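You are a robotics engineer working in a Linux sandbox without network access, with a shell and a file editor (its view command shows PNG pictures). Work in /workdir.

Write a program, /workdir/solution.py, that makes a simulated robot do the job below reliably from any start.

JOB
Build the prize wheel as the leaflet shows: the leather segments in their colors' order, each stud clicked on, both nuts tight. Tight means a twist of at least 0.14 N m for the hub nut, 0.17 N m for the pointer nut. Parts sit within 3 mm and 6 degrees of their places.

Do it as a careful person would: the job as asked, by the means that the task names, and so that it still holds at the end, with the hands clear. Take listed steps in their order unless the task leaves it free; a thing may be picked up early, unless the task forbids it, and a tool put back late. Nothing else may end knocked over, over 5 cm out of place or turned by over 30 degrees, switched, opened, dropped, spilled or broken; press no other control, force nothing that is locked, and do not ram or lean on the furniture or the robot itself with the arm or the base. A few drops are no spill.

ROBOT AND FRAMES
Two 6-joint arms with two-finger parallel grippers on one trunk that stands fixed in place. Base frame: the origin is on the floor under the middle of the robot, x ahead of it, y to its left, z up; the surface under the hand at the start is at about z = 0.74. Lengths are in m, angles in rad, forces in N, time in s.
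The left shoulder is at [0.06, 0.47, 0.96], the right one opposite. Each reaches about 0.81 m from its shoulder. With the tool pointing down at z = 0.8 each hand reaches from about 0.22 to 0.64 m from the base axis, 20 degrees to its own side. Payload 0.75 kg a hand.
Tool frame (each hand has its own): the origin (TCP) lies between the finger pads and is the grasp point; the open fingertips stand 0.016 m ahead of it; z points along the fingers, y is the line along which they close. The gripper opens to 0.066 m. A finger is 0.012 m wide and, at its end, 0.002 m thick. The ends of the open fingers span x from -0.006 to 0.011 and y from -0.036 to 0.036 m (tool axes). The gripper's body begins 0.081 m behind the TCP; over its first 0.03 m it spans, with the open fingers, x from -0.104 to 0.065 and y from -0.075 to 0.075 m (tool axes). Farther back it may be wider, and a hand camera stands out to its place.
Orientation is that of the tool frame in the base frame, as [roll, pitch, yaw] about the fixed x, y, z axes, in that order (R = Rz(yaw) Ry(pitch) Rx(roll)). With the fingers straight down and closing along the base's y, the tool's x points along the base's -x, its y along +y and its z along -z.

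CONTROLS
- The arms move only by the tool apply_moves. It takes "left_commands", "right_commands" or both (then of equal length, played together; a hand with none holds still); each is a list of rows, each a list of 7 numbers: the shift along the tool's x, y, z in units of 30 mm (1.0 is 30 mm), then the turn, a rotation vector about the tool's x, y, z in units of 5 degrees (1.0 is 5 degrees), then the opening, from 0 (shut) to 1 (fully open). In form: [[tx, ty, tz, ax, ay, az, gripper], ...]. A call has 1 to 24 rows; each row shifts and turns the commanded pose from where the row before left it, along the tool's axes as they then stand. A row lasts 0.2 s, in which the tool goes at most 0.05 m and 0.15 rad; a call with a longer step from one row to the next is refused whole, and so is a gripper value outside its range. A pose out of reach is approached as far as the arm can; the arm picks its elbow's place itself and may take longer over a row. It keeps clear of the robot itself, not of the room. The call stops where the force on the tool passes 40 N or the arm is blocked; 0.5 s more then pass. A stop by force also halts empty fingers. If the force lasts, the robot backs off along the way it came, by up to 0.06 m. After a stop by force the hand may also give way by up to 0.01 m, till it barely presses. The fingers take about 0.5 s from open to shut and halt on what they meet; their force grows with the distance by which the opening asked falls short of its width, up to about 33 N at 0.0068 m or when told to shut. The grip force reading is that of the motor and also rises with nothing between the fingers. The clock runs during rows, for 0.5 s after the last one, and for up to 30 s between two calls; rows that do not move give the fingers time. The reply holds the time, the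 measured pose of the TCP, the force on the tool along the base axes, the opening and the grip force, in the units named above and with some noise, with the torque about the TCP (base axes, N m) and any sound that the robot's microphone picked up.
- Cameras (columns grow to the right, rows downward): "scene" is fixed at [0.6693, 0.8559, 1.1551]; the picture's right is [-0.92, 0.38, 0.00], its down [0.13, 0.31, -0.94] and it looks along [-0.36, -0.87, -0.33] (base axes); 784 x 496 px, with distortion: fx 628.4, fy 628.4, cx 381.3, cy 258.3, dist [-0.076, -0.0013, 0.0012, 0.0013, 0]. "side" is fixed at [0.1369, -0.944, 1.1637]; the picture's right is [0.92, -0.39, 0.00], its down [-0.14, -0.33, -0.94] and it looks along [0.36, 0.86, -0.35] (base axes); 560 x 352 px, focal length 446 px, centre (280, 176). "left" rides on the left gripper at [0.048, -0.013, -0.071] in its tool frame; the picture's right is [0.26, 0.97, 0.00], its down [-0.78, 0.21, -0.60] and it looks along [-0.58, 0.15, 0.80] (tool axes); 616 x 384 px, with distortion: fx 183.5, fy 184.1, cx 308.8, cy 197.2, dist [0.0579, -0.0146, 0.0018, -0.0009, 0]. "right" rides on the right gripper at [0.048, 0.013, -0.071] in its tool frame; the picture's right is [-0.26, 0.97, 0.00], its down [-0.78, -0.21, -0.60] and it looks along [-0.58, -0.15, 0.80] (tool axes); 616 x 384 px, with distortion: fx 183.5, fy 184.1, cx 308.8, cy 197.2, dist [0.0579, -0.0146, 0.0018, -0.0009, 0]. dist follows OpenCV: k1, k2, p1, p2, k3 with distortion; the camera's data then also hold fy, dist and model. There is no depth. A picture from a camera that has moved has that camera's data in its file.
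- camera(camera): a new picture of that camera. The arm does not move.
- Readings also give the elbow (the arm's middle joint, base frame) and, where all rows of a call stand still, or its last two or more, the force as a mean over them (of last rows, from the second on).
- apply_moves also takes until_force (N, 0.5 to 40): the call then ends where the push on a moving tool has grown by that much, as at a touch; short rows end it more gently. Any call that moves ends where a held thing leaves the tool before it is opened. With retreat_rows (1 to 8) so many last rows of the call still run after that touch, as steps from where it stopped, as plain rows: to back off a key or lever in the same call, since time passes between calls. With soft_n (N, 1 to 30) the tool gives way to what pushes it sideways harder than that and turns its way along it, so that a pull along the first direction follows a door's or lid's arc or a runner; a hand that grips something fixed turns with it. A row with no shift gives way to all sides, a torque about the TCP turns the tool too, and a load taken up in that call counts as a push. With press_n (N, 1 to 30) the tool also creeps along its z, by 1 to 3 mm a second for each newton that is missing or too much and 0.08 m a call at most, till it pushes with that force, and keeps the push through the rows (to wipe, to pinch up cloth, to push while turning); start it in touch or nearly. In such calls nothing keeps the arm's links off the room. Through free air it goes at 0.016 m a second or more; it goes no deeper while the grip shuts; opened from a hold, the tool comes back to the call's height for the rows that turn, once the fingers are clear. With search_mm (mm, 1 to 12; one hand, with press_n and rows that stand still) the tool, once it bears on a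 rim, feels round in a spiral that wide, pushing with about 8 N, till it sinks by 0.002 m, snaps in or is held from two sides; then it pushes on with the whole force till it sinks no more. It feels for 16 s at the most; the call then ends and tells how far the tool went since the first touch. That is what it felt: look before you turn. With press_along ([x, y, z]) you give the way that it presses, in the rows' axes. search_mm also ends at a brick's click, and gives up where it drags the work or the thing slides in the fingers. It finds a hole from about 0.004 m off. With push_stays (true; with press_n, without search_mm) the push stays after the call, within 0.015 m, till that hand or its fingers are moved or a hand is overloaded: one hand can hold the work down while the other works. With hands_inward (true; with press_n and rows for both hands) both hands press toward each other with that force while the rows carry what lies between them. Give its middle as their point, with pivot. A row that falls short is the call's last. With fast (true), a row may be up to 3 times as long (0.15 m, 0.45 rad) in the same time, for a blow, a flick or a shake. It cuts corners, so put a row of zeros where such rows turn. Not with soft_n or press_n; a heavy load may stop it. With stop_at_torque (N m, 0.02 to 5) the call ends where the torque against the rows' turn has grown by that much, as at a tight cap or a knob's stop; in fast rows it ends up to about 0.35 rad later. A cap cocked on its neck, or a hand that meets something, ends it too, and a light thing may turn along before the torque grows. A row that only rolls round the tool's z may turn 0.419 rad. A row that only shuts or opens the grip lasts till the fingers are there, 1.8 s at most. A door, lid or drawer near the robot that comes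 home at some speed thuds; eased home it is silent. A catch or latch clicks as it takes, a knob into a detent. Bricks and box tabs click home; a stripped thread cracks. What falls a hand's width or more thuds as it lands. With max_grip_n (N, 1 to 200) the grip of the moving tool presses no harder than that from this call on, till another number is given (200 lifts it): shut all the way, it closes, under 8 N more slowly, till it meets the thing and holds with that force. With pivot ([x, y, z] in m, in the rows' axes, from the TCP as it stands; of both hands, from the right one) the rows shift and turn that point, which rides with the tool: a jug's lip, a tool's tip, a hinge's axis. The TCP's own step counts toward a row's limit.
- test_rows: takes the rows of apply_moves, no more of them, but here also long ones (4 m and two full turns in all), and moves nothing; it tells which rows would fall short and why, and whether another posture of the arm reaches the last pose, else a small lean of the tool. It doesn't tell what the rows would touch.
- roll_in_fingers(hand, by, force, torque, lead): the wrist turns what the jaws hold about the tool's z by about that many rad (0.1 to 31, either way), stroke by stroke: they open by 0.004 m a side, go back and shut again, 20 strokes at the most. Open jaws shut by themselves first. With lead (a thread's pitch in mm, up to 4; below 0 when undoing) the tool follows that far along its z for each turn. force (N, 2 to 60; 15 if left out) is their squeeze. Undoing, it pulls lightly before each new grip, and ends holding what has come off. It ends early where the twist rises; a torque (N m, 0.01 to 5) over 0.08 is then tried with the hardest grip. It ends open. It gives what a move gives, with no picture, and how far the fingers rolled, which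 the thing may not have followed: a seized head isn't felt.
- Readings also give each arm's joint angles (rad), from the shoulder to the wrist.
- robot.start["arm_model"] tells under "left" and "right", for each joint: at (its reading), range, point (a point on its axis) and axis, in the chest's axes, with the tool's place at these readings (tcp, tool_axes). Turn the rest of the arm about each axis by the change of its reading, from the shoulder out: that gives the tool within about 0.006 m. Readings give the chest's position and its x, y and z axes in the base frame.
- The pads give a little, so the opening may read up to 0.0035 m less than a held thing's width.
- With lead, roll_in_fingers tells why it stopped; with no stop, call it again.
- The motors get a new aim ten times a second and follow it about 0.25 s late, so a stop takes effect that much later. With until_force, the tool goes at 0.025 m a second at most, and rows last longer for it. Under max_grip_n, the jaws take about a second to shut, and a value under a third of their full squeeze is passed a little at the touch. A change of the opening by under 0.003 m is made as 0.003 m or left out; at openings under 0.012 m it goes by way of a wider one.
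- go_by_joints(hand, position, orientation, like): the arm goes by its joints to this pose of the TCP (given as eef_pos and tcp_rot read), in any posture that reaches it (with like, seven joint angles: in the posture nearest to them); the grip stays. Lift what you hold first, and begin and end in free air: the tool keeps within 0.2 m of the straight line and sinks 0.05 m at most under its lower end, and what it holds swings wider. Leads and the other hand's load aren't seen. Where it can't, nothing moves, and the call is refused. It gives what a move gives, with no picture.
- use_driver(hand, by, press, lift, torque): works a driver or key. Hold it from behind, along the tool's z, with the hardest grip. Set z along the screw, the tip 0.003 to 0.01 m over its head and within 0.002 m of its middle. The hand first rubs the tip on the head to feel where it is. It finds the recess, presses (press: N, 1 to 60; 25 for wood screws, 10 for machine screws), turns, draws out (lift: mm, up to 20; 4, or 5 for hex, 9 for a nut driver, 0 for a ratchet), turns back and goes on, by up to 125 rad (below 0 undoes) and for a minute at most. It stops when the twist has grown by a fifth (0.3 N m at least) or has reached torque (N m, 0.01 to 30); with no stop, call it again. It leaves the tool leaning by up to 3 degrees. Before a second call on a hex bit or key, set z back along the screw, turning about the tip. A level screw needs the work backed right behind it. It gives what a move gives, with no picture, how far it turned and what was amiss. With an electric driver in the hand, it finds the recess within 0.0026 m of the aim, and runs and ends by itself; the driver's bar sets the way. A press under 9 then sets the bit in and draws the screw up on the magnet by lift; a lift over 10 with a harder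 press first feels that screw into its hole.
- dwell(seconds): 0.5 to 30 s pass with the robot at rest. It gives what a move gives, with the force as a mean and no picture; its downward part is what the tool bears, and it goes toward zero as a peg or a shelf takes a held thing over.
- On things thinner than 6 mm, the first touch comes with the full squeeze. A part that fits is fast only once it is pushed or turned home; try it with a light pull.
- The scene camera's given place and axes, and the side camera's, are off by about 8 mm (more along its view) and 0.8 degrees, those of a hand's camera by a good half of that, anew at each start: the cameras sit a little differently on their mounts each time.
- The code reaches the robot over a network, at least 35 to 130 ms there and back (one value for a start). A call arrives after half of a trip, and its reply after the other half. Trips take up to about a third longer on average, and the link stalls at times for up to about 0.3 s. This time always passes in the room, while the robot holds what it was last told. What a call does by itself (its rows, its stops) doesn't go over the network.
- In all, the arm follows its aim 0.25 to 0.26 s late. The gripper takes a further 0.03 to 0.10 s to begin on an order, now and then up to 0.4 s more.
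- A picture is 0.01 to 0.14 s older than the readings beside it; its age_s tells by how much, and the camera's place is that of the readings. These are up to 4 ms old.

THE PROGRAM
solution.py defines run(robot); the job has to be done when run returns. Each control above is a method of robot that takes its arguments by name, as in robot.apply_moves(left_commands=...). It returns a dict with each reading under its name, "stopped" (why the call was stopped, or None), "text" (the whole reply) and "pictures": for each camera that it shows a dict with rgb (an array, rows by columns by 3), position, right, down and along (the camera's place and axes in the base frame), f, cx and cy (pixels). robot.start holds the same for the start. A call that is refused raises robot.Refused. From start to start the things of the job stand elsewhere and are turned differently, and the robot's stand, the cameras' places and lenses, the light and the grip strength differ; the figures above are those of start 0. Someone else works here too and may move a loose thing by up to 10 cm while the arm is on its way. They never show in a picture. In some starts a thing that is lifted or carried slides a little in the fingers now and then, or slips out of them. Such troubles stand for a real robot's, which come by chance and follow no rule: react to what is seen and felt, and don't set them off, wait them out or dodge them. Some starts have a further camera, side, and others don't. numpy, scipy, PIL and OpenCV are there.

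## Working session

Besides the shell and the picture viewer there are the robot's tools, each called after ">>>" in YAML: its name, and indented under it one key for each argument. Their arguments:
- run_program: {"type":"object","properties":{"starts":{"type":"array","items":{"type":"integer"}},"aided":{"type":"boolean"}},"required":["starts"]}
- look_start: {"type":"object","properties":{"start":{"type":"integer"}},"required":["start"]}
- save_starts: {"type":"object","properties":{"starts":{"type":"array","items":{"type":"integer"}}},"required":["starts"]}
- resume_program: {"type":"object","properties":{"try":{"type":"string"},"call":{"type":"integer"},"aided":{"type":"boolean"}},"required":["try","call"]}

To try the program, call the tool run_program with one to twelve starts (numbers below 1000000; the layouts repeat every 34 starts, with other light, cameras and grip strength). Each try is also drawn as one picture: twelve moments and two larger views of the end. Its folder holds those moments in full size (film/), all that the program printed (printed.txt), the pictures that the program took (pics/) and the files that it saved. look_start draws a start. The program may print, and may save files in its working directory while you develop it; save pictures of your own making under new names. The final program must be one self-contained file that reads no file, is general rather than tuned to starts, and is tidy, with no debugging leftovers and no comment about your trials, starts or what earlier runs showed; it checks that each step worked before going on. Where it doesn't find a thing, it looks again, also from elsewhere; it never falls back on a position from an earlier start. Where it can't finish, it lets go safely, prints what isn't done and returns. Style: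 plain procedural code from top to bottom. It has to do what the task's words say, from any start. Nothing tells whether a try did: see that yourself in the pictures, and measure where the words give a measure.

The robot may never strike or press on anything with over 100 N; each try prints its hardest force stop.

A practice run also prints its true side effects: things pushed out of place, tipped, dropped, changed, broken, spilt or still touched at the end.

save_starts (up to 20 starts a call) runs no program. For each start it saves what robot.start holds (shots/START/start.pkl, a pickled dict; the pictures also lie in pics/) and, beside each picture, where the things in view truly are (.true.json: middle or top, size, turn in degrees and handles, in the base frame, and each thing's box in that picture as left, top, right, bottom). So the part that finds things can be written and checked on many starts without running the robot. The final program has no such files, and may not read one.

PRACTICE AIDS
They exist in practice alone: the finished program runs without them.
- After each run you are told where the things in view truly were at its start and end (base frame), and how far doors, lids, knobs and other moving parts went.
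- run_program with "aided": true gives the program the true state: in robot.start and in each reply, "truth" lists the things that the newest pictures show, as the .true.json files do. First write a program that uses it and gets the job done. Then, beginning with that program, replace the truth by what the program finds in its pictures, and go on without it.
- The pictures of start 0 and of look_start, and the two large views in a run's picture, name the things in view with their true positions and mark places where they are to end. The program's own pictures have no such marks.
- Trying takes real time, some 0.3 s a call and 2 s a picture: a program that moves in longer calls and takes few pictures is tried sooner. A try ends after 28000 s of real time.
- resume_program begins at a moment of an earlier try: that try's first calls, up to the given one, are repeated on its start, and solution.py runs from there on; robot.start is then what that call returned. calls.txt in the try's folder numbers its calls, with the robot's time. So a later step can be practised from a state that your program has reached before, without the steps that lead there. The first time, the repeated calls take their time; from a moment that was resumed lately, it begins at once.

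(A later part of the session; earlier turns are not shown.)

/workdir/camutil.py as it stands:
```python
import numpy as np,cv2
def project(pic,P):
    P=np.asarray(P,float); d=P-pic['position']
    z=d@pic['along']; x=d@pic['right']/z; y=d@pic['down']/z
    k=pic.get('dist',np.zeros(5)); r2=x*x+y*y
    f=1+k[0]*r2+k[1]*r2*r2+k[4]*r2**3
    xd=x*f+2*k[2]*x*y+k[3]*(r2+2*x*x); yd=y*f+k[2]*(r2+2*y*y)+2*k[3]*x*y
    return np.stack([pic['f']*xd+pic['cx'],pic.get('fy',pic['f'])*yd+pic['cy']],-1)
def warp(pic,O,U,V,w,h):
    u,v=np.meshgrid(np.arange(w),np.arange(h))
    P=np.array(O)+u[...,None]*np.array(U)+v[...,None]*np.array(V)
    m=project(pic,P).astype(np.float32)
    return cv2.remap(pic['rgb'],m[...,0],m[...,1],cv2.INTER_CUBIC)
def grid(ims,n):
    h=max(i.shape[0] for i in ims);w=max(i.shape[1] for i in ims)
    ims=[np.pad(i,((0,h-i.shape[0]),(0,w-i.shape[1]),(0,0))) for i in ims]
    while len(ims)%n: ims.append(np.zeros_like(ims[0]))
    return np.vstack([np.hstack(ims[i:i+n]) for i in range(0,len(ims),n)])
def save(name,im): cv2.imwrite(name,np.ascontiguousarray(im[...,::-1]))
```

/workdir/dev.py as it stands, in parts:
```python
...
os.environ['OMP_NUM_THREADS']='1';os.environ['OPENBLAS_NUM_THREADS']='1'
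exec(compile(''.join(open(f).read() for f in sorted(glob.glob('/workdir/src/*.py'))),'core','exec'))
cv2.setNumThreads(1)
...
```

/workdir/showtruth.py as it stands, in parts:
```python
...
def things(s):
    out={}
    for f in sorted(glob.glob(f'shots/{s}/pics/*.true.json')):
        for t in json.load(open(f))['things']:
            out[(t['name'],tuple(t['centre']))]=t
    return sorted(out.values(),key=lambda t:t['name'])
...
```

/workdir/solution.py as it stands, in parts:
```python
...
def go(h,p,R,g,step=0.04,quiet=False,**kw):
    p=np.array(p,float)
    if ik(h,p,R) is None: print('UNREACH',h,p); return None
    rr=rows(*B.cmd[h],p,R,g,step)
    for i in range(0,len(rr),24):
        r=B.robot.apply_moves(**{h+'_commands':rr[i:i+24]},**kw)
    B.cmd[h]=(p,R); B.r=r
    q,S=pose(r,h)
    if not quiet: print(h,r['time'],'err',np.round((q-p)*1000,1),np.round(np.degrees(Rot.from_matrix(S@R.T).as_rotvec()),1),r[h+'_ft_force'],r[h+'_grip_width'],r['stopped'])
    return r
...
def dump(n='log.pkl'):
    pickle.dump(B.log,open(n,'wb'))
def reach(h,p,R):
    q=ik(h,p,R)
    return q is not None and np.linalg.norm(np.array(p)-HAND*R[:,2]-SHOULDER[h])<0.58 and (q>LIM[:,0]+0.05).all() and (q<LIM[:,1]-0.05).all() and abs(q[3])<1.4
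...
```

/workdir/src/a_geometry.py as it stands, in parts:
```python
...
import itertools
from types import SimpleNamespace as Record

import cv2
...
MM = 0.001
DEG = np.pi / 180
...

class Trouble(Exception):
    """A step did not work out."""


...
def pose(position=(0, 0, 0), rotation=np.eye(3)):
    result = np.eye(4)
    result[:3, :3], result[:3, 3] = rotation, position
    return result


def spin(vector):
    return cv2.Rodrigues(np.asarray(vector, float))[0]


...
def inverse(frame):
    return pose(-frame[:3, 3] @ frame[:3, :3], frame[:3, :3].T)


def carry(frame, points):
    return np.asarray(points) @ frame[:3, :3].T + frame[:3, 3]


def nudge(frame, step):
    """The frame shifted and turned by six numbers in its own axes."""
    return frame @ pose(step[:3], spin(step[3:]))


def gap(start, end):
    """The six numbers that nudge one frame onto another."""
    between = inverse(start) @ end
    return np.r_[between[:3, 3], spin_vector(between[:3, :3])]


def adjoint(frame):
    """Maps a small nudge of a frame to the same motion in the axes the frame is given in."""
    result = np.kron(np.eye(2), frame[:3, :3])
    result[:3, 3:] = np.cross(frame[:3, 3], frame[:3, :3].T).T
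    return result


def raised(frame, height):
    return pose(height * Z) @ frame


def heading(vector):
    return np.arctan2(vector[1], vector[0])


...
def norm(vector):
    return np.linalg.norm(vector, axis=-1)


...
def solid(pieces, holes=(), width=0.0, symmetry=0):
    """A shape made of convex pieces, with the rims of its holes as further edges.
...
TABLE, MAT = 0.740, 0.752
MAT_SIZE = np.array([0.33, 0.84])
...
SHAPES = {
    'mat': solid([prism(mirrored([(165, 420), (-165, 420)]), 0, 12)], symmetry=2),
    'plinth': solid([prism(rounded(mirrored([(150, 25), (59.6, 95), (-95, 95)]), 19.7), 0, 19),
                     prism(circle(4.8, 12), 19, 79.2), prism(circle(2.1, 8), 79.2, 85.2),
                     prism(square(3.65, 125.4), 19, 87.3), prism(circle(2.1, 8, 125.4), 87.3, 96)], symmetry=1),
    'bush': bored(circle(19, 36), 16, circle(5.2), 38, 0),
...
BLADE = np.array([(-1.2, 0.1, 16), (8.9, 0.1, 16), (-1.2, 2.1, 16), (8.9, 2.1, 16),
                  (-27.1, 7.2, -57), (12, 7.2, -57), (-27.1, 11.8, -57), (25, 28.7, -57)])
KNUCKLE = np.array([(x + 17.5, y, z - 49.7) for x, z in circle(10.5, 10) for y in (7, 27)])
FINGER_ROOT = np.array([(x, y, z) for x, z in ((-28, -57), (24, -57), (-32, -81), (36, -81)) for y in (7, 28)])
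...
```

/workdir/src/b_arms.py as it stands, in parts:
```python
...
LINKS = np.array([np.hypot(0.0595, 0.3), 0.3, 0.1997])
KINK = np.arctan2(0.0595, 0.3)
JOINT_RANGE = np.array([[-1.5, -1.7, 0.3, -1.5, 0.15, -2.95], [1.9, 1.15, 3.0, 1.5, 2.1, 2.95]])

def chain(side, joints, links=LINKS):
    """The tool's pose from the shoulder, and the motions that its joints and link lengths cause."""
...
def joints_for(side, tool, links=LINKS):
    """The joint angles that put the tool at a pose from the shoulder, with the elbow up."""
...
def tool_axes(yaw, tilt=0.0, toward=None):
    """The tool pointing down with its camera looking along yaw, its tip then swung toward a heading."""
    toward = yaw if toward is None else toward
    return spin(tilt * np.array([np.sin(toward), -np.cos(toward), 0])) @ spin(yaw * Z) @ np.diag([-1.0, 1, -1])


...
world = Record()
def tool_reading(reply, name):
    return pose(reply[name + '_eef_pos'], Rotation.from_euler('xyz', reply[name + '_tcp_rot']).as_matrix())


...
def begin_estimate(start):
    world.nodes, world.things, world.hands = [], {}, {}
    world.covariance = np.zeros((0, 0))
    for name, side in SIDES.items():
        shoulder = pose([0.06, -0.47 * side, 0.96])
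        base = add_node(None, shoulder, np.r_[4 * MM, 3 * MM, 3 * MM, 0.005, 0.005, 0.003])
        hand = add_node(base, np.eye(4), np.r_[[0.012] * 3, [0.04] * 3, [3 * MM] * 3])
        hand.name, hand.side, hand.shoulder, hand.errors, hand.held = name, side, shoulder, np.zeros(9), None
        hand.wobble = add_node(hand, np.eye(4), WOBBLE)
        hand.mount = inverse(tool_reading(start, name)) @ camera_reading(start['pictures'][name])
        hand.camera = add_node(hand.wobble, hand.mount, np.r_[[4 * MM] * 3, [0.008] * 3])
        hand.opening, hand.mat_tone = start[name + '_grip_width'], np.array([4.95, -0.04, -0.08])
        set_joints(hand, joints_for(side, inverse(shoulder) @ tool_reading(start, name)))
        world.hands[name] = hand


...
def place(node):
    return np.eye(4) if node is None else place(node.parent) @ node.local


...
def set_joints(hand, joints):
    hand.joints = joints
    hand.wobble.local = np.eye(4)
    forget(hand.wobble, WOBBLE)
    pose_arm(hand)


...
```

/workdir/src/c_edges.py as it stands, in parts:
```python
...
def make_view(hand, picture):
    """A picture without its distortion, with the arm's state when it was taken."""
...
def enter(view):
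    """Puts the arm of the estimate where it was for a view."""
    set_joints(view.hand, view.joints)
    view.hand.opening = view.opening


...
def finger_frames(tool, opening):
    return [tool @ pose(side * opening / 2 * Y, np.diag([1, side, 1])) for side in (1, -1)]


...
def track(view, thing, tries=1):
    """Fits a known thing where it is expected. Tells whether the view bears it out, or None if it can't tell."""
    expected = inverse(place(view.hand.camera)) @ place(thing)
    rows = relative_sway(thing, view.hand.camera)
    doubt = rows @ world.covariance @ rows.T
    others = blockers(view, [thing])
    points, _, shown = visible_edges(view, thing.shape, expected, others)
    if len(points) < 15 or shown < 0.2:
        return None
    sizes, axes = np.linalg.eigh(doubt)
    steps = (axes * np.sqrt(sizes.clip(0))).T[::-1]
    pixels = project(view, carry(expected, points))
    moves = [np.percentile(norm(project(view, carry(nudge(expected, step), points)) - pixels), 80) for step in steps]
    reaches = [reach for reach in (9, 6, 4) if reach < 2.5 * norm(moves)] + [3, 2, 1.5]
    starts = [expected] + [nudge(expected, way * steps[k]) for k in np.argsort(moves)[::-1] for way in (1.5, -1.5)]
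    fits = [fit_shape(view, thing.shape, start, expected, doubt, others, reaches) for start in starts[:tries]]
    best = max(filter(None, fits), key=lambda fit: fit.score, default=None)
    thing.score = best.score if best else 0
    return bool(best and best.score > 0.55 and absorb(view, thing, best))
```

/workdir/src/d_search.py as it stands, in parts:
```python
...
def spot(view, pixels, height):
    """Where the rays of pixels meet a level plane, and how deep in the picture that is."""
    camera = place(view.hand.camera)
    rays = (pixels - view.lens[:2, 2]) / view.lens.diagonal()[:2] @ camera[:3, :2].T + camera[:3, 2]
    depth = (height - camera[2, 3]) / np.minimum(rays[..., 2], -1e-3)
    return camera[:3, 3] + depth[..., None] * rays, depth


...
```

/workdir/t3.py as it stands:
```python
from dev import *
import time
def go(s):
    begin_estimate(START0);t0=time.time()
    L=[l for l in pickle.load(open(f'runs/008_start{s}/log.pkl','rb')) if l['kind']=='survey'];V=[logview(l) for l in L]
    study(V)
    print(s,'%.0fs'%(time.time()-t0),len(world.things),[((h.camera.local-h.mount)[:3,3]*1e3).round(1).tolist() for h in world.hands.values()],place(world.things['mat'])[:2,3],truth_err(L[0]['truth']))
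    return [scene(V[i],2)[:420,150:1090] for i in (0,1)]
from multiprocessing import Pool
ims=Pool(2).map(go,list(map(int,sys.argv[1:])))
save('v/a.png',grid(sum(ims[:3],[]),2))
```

View /workdir/v/a.png

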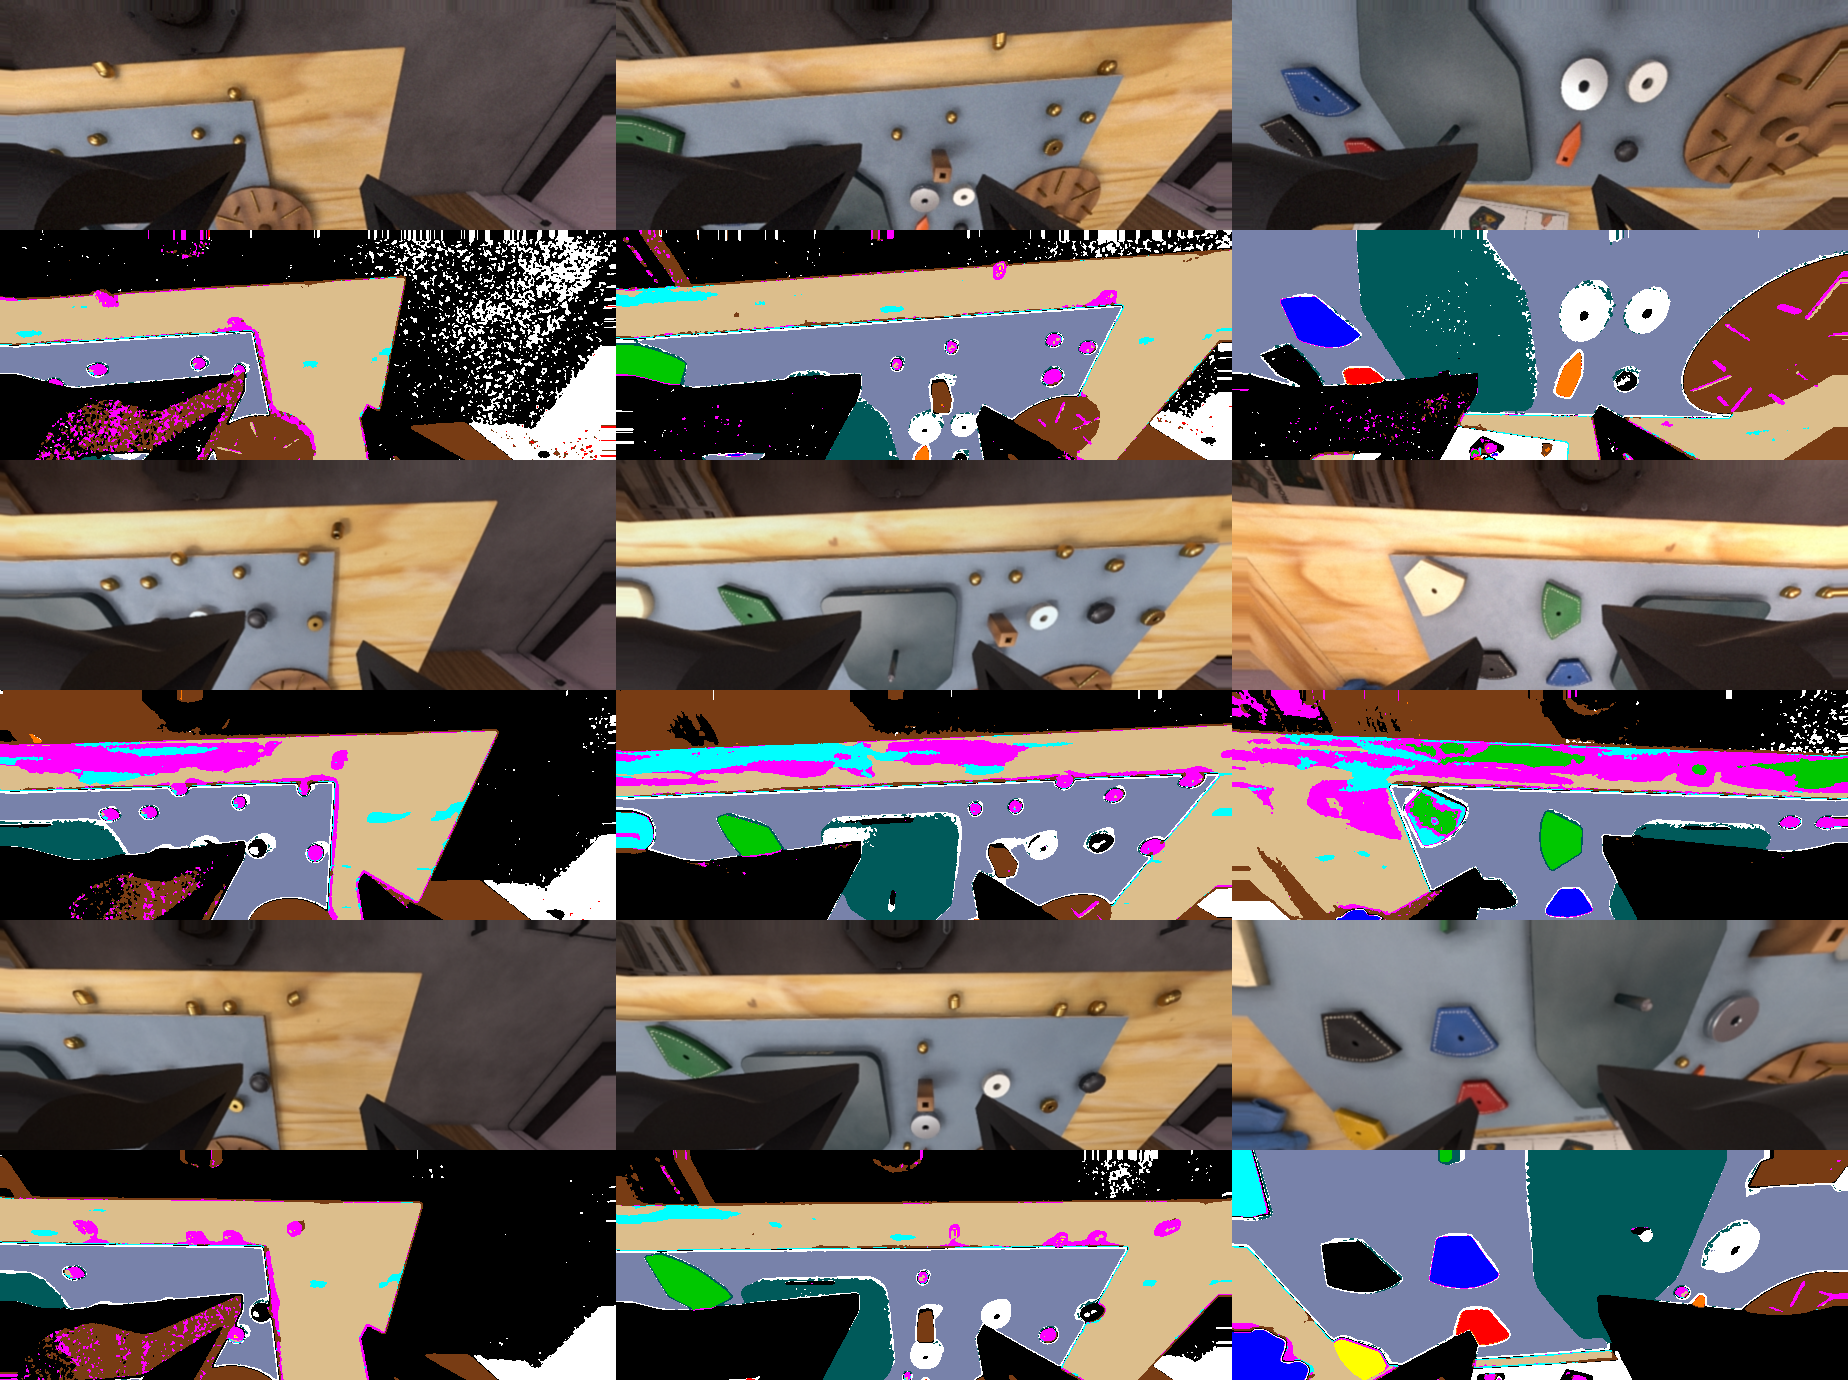

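```bash
cd /workdir && python3 - <<'E'
s=open('src/a_geometry.py').read()
s=s.replace("from types import SimpleNamespace as Record\n","").replace('''class Trouble(Exception):''','''class Record:
    """Named values."""

    def __init__(self, **values):
        self.__dict__.update(values)


class Trouble(Exception):''')
open('src/a_geometry.py','w').write(s)
s=open('src/c_edges.py').read()
s=s.replace("    if len(points) < 15 or shown < 0.2:","    if len(points) < 15 or shown < 0.3 and len(points) < 80:")
open('src/c_edges.py','w').write(s)
E
rm v/a.png; python3 t3.py 45 55 64 35 51 52 54 57
```

```text
45 28s 21 [[1.5, 1.3, -3.4], [1.0, 0.2, -2.5]] [ 0.474 -0.061] plinth(-6 0 0) bush(-6 2 -0) disc(-6 3 0) red(-5 -1 0) cream(-6 -2 0) blue(-6 -1 0) yellow(-5 -1 -0 t11/12) black(-6 -2 -0) green(-6 -1 -0) cover(-6 1 -0) post(-6 1 0) arrow(-5 1 -0) stud(-7 -0 1 t90/0) stud(-7 3 1) stud(-7 4 1) stud(-6 3 0 t90/90)
64 31s 21 [[0.9, 1.9, -1.5], [-0.7, 3.5, 3.4]] [ 0.481 -0.056] plinth(0 0 0) bush(-1 3 -0) disc(-0 4 0) red(2 -1 0) cream(2 -3 -0) blue(2 -1 -0) yellow(3 -3 0) black(2 -2 -0) green(2 -1 -0) cover(1 2 -0) post(3 2 1) arrow(1 3 -0) stud(-3 1 -0 t90/0) stud(-3 4 0 t90/89) stud(2 -6 1 t90/90) stud(-0 1 1 t175/89)
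52 28s 21 [[1.6, 1.1, -3.5], [-0.7, -3.8, 0.9]] [ 0.428 -0.157] plinth(-2 -2 0) bush(-1 2 -0) disc(0 3 1) red(-0 -2 -0) cream(-1 -3 -0) blue(-1 -2 -0) yellow(0 -3 0) black(1 -5 -4 t14/15) green(-2 -2 -0) cover(-1 2 -0) post(-1 3 -0) arrow(1 0 -0) stud(-2 4 1) stud(-2 3 -2) stud(-0 6 -1 t4/0) stud(-2 -0 0 t90/0)
54 34s 21 [[-2.7, 0.5, -0.4], [7.1, 2.1, -1.2]] [ 0.485 -0.209] plinth(3 1 0) bush(4 2 -0) disc(5 3 0) red(4 -0 -0) cream(3 -1 -0) blue(4 -0 -0) yellow(4 -1 0) black(3 -2 -0) green(3 -0 -0) cover(4 2 -0) post(3 2 -0) arrow(5 1 -0) stud(4 2 4) stud(3 1 -2 t93/0) stud(5 2 1 t90/90) stud(3 -1 0 t90/0)
55 31s 21 [[0.7, 3.7, -5.7], [4.4, 0.4, -3.4]] [0.472 0.035] plinth(-8 -7 0) bush(-9 -5 -0) disc(-8 -4 0) red(-4 -11 -0) cream(-7 -11 -0) blue(-6 -9 0) yellow(-8 -11 -0) black(-5 -13 -2 t5/0) green(-6 -9 -0) cover(-9 -6 -0) post(-7 -7 -0) arrow(-7 -6 0) stud(-8 -6 0 t88/90) stud(-9 -3 -1 t84/0) stud(-48 -22 -2 t84/161) stud(-9 -5 1)
35 25s 20 [[1.1, 0.8, 0.4], [0.7, 4.5, -0.2]] [ 0.433 -0.061] plinth(2 -3 0) bush(3 -0 -0) disc(6 1 0) red(4 -5 -0) cream(1 -7 0) blue(2 -4 -0) yellow(3 -8 -0) black(5 -7 -0) green(3 -5 -0) cover(4 -1 -0) post(3 -1 0) arrow(5 -1 -0) stud(6 3 -3 t87/0) stud(27 63 9 t87/90) stud(4 3 0 t90/0) stud(2 -1 1)
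51 40s 21 [[5.2, 1.6, -4.6], [-0.1, 0.7, 0.9]] [0.489 0.039] plinth(-2 -1 0) bush(9 0 -0) disc(10 0 0) red(9 -3 -0) cream(6 -3 0) blue(8 -4 -0) yellow(8 -5 -0) black(8 -4 -0) green(8 -3 0) cover(9 -0 -0) post(9 -2 -0) arrow(10 -1 -0) stud(9 -0 1) stud(11 10 -13 t89/0) stud(6 2 -0 t84/0) stud(9 2 -0 t90/125)
57 29s 21 [[3.0, -4.1, -3.9], [-0.8, -1.8, -0.9]] [ 0.434 -0.002] plinth(7 5 0) bush(4 6 -0) disc(4 10 0) red(11 2 -0) cream(8 -8 0) blue(9 1 -0) yellow(12 -2 0) black(10 -4 0) green(7 2 -0) cover(5 6 -0) post(5 5 -0) arrow(7 6 -0) stud(2 7 1) stud(2 7 1) stud(3 6 1) stud(1 9 1 t180/180)
```

```bash
cd /workdir && df -h . | tail -1 && cat > src/f_motion.py <<'E'


# ---------------------------------------------------------------- moving an arm

FULL_OPENING = 0.066
TRAVEL_HEIGHT = 0.878
JOINT_PLAY = np.array([4, 8, 6, 2, 3, 4]) * 1e-3


def begin_motion(robot):
    world.robot = robot
    for hand in world.hands.values():
        hand.command, hand.lag, hand.slack, hand.grip = hand.joints, np.zeros(6), np.zeros(6), 1.0


def joints_at(hand, tool):
    """The joint readings at which the tool truly has a pose."""
    return joints_for(hand.side, inverse(place(hand.parent)) @ tool, LINKS + hand.errors[6:]) - hand.errors[:6]


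def tool_at(hand, joints):
    return place(hand.parent) @ chain(hand.side, joints + hand.errors[:6], LINKS + hand.errors[6:])[0]


def reachable(hand, tool, stretch=0.0):
    joints = joints_at(hand, tool)
    return (joints > JOINT_RANGE[0] - stretch * (np.arange(6) == 2)).all() and (joints < JOINT_RANGE[1]).all()


def take_reply(hand, reply):
    hand.opening, hand.reply = reply[hand.name + '_grip_width'], reply
    set_joints(hand, joints_for(hand.side, inverse(hand.shoulder) @ tool_reading(reply, hand.name)))


def lose_command(hand):
    """After a call that ended by itself, the arm's aim is about where the arm is."""
    hand.command, hand.slack = hand.joints - hand.lag, np.zeros(6)


def drive(hand, path, touching=False, **options):
    """Sends the arm's aim through a list of joint angles, and learns how the arm lags behind it."""
    rows = []
    for joints in path:
        start, frame = hand.command, chain(hand.side, hand.command)[0]
        whole = gap(frame, chain(hand.side, joints)[0])
        count = int(max(norm(whole[:3]) / 0.04, norm(whole[3:]) / 0.13, abs(joints - start).max() / 0.16)) + 1
        for share in np.arange(1, count + 1) / count:
            before, frame = frame, chain(hand.side, start + share * (joints - start))[0]
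            rows.append([*(gap(before, frame) / np.repeat([0.03, 5 * DEG], 3)).tolist(), float(hand.grip)])
        hand.command, hand.slack = joints, np.clip(hand.slack + (joints - start) / JOINT_PLAY, -1, 1)
    for first in range(0, len(rows), 24):
        take_reply(hand, world.robot.apply_moves(**{hand.name + '_commands': rows[first:first + 24]}, **options))
        if hand.reply['stopped']:
            lose_command(hand)
            return False
    if not touching:
        hand.lag = hand.joints - hand.command + JOINT_PLAY * hand.slack
    return True


def aims(hand, path):
    """The aims that make the joints follow a path in spite of their sag and friction."""
    result, before, slack = [], hand.joints, hand.slack
    for joints in path:
        slack = np.where(abs(joints - before) > 5e-4, np.sign(joints - before), slack)
        result.append(joints - hand.lag + JOINT_PLAY * slack)
        before = joints
    return result


def line(hand, start, goal, spacing=0.02):
    """Joint angles along a straight move of the tool."""
    step = gap(start, goal)
    count = int(max(norm(step[:3]) / spacing, norm(step[3:]) / 0.1)) + 1
    return [joints_at(hand, nudge(start, step * share)) for share in np.arange(1, count + 1) / count]


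def follow(hand, path, **options):
    if not drive(hand, aims(hand, path), **options):
        raise Trouble(f'the {hand.name} arm was stopped: {hand.reply["stopped"]}')


def glide(hand, goal, spacing=0.02, **options):
    follow(hand, line(hand, place(hand), goal, spacing), **options)


def settle(hand, goal, tolerance=1 * MM, point=(0, 0, 0.011), tries=8):
    """Corrects the arm until a point of the tool is where the goal has it, above all sideways."""
    for _ in range(tries):
        tool = place(hand)
        miss = carry(goal, point) - carry(tool, point)
        if norm(gap(tool, goal)[3:]) > 1.2 * DEG:
            glide(hand, goal)
        elif norm(miss * [1, 1, 0.5]) > tolerance:
            motions = adjoint(place(hand.parent)) @ hand.motions[:, :3]
            pulls = motions[:3] + np.cross(motions[3:].T, carry(tool, point)).T
            step = np.linalg.solve(pulls.T @ pulls + 1e-3 * np.eye(3), pulls.T @ miss)
            follow(hand, [hand.joints + np.r_[step, 0, 0, 0]])
        else:
            return True
    return False


def set_grip(hand, opening, **options):
    """Opens or shuts the fingers on the spot."""
    hand.grip = min(opening / FULL_OPENING, 1.0)
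    follow(hand, [], **options)
    take_reply(hand, world.robot.apply_moves(**{hand.name + '_commands': [[0] * 6 + [float(hand.grip)]]}, **options))


def lowest(hand, tool):
    """How far down the gripper and its load reach."""
    points = [carry(tool, GRIPPER_CORNERS)]
    if hand.held:
        points.append(carry(tool @ inverse(place(hand)) @ place(hand.held), hand.held.shape.points))
    return np.vstack(points)[:, 2].min()


def aloft(hand, tool, height=TRAVEL_HEIGHT):
    """The pose raised over all parts, and drawn toward the shoulder if it is too far out there."""
    tool = raised(tool, max(0.0, height - lowest(hand, tool)))
    inward = (hand.shoulder - tool)[:3, 3] * [1, 1, 0]
    while joints_at(hand, tool)[2] < JOINT_RANGE[0, 2] - 0.15 and norm(tool[:2, 3] - hand.shoulder[:2, 3]) > 0.3:
        tool = pose(0.005 * inward) @ tool
    return tool


def travel(hand, goal):
    """Takes the tool up, over everything and down to a goal, with the other arm out of the way."""
    for other in world.hands.values():
        if other is not hand and norm(place(other)[:3, 3] - rest_pose(other)[:3, 3]) > 0.05:
            sweep(other, rest_pose(other))
    sweep(hand, goal)


def sweep(hand, goal):
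    start, end = aloft(hand, place(hand)), aloft(hand, goal)
    path = line(hand, place(hand), start, 0.035)
    twists = joints_at(hand, start)[5], joints_at(hand, end)[5]
    wrists = [carry(frame, -LINKS[2] * Z) for frame in (start, end)]
    count = int(max(norm(wrists[1] - wrists[0]) / 0.07, abs(twists[1] - twists[0]) / 0.25, 2)) + 1
    for share in np.arange(1, count + 1) / count:
        axis = (1 - share) * start[:3, 2] + share * end[:3, 2]
        axes = tool_axes(0, np.arctan2(norm(axis[:2]), -axis[2]), heading(axis))
        joints = joints_at(hand, pose((1 - share) * wrists[0] + share * wrists[1] + LINKS[2] * axes[:, 2], axes))
        joints[5] = (1 - share) * twists[0] + share * twists[1]
        path.append(joints_at(hand, aloft(hand, tool_at(hand, joints))))
    follow(hand, path + path[-1:] + line(hand, end, goal, 0.03))


def rest_pose(hand):
    return pose([0.28, -0.5 * hand.side, 0.98], tool_axes(0))


def snap(hand):
    view = make_view(hand, world.robot.camera(camera=hand.name)['pictures'][hand.name])
    enter(view)
    return view


def outward(hand, point):
    return heading(np.asarray(point) - hand.shoulder[:3, 3])


def survey():
    """Pictures of the whole work area from both hands."""
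    views = []
    for hand in world.hands.values():
        hand.grip = 1.0
        for x, y, z in ((0.29, 0.1, 0.96), (0.37, 0.06, 0.97), (0.46, 0.14, 0.96), (0.56, 0.4, 0.95),
                        (0.45, 0.44, 0.96), (0.31, 0.42, 0.96)):
            point = np.array([x, -hand.side * y - 0.05, z])
            goals = (pose(point, tool_axes(15 * DEG * hand.side, tilt * DEG, outward(hand, point)))
                     for tilt in range(0, 45, 4))
            travel(hand, next(goal for goal in goals if reachable(hand, goal)))
            views.append(snap(hand))
    return views
E
python3 - <<'E'
s=open('/workdir/src/b_arms.py').read()
s=s.replace("[[-1.5, -1.7, 0.3, -1.5, 0.15, -2.95], [1.9, 1.15, 3.0, 1.5, 2.1, 2.95]]","[[-1.5, -1.7, 0.75, -1.4, 0.25, -2.85], [1.9, 1.15, 2.9, 1.4, 2.05, 2.85]]")
open('/workdir/src/b_arms.py','w').write(s)
s=open('/workdir/src/a_geometry.py').read()
s+='''BODY = np.array([(x, y, z) for x in (-104, 65) for y in (-75, 75) for z in (-81, -130)])
GRIPPER_CORNERS = np.vstack([BODY, [(x, y, 16) for x in (-2, 9) for y in (-36, 36)]]) * MM
'''
open('/workdir/src/a_geometry.py','w').write(s)
E
cat > src/g_plan.py <<'E'


# ---------------------------------------------------------------- choosing grips

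PAD = np.array([3.5, 0, 11]) * MM
# Where the pads take each kind of part (mm), and the directions of closing that fit it (degrees; None for any).
GRIPS = {'plinth': ((0, 0, 40), None), 'bush': ((0, 0, 8), None), 'disc': ((0, 0, 21), None),
         'segment': ((-3.3, 0, 7), (90, 270)), 'stud': ((0, 0, 6.5), None), 'cover': ((0, 0, 8), None),
         'hub nut': ((0, 0, 12), None), 'post': ((0, 0, 36), (0, 90, 180, 270)), 'arrow': ((10, 0, 6.2), (0, 180)),
         'pointer nut': ((0, 0, 11), None)}


def skin(shape, spacing):
    """Points along all edges of a shape."""
    return np.vstack([np.linspace(*ends, int(norm(ends[1] - ends[0]) / spacing) + 2) for ends in shape.ends])


BARE_FINGER, BARE_BODY = solid([BLADE, KNUCKLE, FINGER_ROOT]), solid([BODY])
FINGER_SKIN, BODY_SKIN = skin(BARE_FINGER, 4 * MM), skin(BARE_BODY, 10 * MM)


def distance_to(shape, frame, points):
    """How near points come to a shape, up to 2 cm."""
    points, nearest = carry(inverse(frame), points), 0.02
    for hull in shape.hulls:
        near = points[norm(points - hull.middle) < hull.radius + 0.02]
        if len(near):
            nearest = min(nearest, (near @ hull.planes[:, :3].T + hull.planes[:, 3]).max(1).min())
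    return nearest


def leaflet_distance(points):
    """How near points come to the room of the leaflet, which leans back behind the mat."""
    offset = points - place(world.things['mat'])[:3, 3]
    front = MAT_SIZE[0] / 2 + 0.3 * offset[:, 2] - offset[:, 0]
    return np.maximum(front, abs(offset[:, 1]) - 0.25).min()


def room(tool, opening, skip):
    """The least distance of the gripper from other things. The floor counts as 4 mm lower than it is."""
    pieces = [(BARE_FINGER, frame, FINGER_SKIN) for frame in finger_frames(tool, opening)]
    pieces.append((BARE_BODY, tool, BODY_SKIN))
    points = np.vstack([carry(frame, spots) for _, frame, spots in pieces])
    nearest = min(points[:, 2].min() - TABLE + 4 * MM, leaflet_distance(points))
    for thing in world.things.values():
        frame = place(thing)
        if thing.kind == 'mat':
            nearest = min(nearest, distance_to(thing.shape, raised(frame, -4 * MM), points))
        elif thing is not skip and norm((frame - tool)[:2, 3]) < thing.shape.radius + 0.22:
            corners = carry(frame, thing.shape.points)
            nearest = min(nearest, distance_to(thing.shape, frame, points),
                          *(distance_to(shape, piece, corners) for shape, piece, _ in pieces))
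    return nearest


def grip_in(kind, yaw, tilt):
    """The tool's pose in a part's axes, tilted about the line along which the fingers close."""
    axes = tool_axes(yaw, tilt)
    point = np.array(GRIPS[kind][0]) * MM
    tips = (BLADE[:2] * MM - PAD) @ axes[2] + point[2]
    return pose(point - axes @ PAD + max(0, 2 * MM - tips.min()) * Z, axes)


def approach_opening(thing):
    return min(thing.shape.width + 14 * MM, FULL_OPENING)


def strain(hand, tool):
    """How awkward a pose is for the arm; infinite if it or the way up from it is out of reach."""
    if not (reachable(hand, tool) and reachable(hand, raised(tool, 0.03), 0.1)):
        return np.inf
    joints = joints_at(hand, tool)
    return 0.1 * joints[5] ** 2 + 0.5 * joints[3] ** 2 + 3 * max(0, 0.95 - joints[2])


def plan_move(thing, targets, most_tilt=45, hands=None):
    """The best hand, grip and target with which a thing gets from where it is to one of the targets."""
    yaws = GRIPS[thing.kind][1] or range(0, 360, 15)
    start, options = place(thing), []
    for hand, tilt in itertools.product(hands or world.hands.values(), range(-most_tilt, most_tilt + 1, 5)):
        grips = [grip_in(thing.kind, yaw * DEG, tilt * DEG) for yaw in yaws]
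        starts = [(strain(hand, start @ grip), grip) for grip in grips]
        starts = [(cost, grip) for cost, grip in starts if cost < np.inf]
        if starts:
            options.append((hand, tilt, starts))
    best = None
    for hand, tilt, starts in sorted(options, key=lambda option: abs(option[1])):
        base = abs(tilt) / 20
        if best and base > best.cost:
            break
        ends = {}
        for cost, grip in sorted(starts, key=lambda pair: pair[0]):
            if best and base + cost > best.cost:
                break
            cost += base + crowding(start @ grip, approach_opening(thing), thing)
            for target in targets if cost < np.inf else ():
                total = cost + strain(hand, target @ grip)
                if total < (best.cost if best else np.inf):
                    total += crowding(target @ grip, thing.shape.width + 8 * MM, thing)
                    if total < (best.cost if best else np.inf):
                        best = Record(hand=hand, grip=grip, target=target, cost=total, tilt=tilt)
    return best


def crowding(tool, opening, thing):
    free = room(tool, opening, thing)
    return np.inf if free < 1 * MM else max(0.0, 5 - free / MM) * 0.4


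def alike(kind, frame):
    """All poses in which a part looks as it does in this one."""
    count = SHAPES[kind].symmetry or 24
    return [frame @ pose(rotation=spin(2 * np.pi * k / count * Z)) for k in range(count)]
E
cat > hooks.py <<'E'


# ================= development hooks
import os, sys, pickle, types, time as _time, traceback
np.set_printoptions(precision=3, suppress=True, linewidth=200)
cv2.setNumThreads(1)
_m = types.ModuleType('rec'); _m.Record = Record; Record.__module__ = 'rec'; sys.modules['rec'] = _m
D = Record(calls=0, pics=0, truth={}, t=0.0, t0=_time.time(), f=None)
def log(*a):
    D.f.write('[%d %.0f] ' % (D.calls, D.t) + ' '.join(str(x) for x in a) + '\n'); D.f.flush()
class _P(pickle.Pickler):
    def persistent_id(self, o):
        if isinstance(o, Proxy): return 'robot'
        if isinstance(o, Record) and hasattr(o, 'hulls'):
            return next((k for k, s in SHAPES.items() if s is o), None)
        if isinstance(o, dict) and 'text' in o and 'stopped' in o: return 'none'
class _U(pickle.Unpickler):
    def persistent_load(self, k): return D.robot if k == 'robot' else SHAPES.get(k)
def save_state(name, extra=None):
    with open(name, 'wb') as f: _P(f).dump((vars(world), extra, D.calls))
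def load_state(name):
    w, extra, D.calls = _U(open(name, 'rb')).load(); vars(world).clear(); vars(world).update(w); return extra
class Proxy:
    def __init__(self, r): self.r = r; self.start = r.start; self.Refused = r.Refused
    def __getattr__(self, n):
        def f(**k):
            r = getattr(self.r, n)(**k); D.calls += 1; D.t = r.get('time', D.t)
            if r.get('truth'): D.truth = r['truth']
            if n == 'camera': D.picture = r['pictures'][k['camera']]
            elif n != 'test_rows':
                odd = [l for l in r['text'].split('\n') if not l.startswith(('time', 'left_', 'right_', 'chest', 'left joints', 'right joints'))]
                if odd or r['stopped']: log('   REPLY', n, {a: b for a, b in k.items() if 'commands' not in a}, r['stopped'], odd)
            return r
        return f
_snap = snap
def snap(hand):
    v = _snap(hand); D.pics += 1
    save_state('snap%03d.pkl' % D.pics, (hand.name, D.picture, D.truth)); return v
def truth_line(names=None):
    out = []
    for t in D.truth:
        w = t['name'].split(); n = w[0] if 'segment' in w else w[-1]
        if names is None or n in names: out.append('%s %s y%d t%d z%s' % (n, t['centre'], t['yaw'], t['tilt'], t['foot_top_z'][0]))
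    return '; '.join(out)
_run = globals().get('run')
def run(robot):
    D.robot = Proxy(robot); D.f = open('log.txt', 'w')
    try:
        experiment(D.robot)
    except Exception:
        log(traceback.format_exc()); print(traceback.format_exc()[-400:])
    log('END', D.pics, 'pics', '%.0f s real' % (_time.time() - D.t0)); print('calls', D.calls, 'pics', D.pics, 'real %.0f' % (_time.time() - D.t0))
E
cat > build.sh <<'E'
#!/bin/sh
cd /workdir; cat src/*.py hooks.py ${1:-exp.py} > solution.py; python3 -c "import ast;ast.parse(open('solution.py').read())"
E
chmod +x build.sh; sed -i "s#sorted(glob.glob('/workdir/src/\*.py')))#sorted(glob.glob('/workdir/src/*.py'))+['/workdir/hooks.py'])#" dev.py; grep -n "exec(" dev.py
```

```text
/dev/vda        252G  2.0G   80G   3% /
3:exec(compile(''.join(open(f).read() for f in sorted(glob.glob('/workdir/src/*.py'))+['/workdir/hooks.py']),'core','exec'))
```

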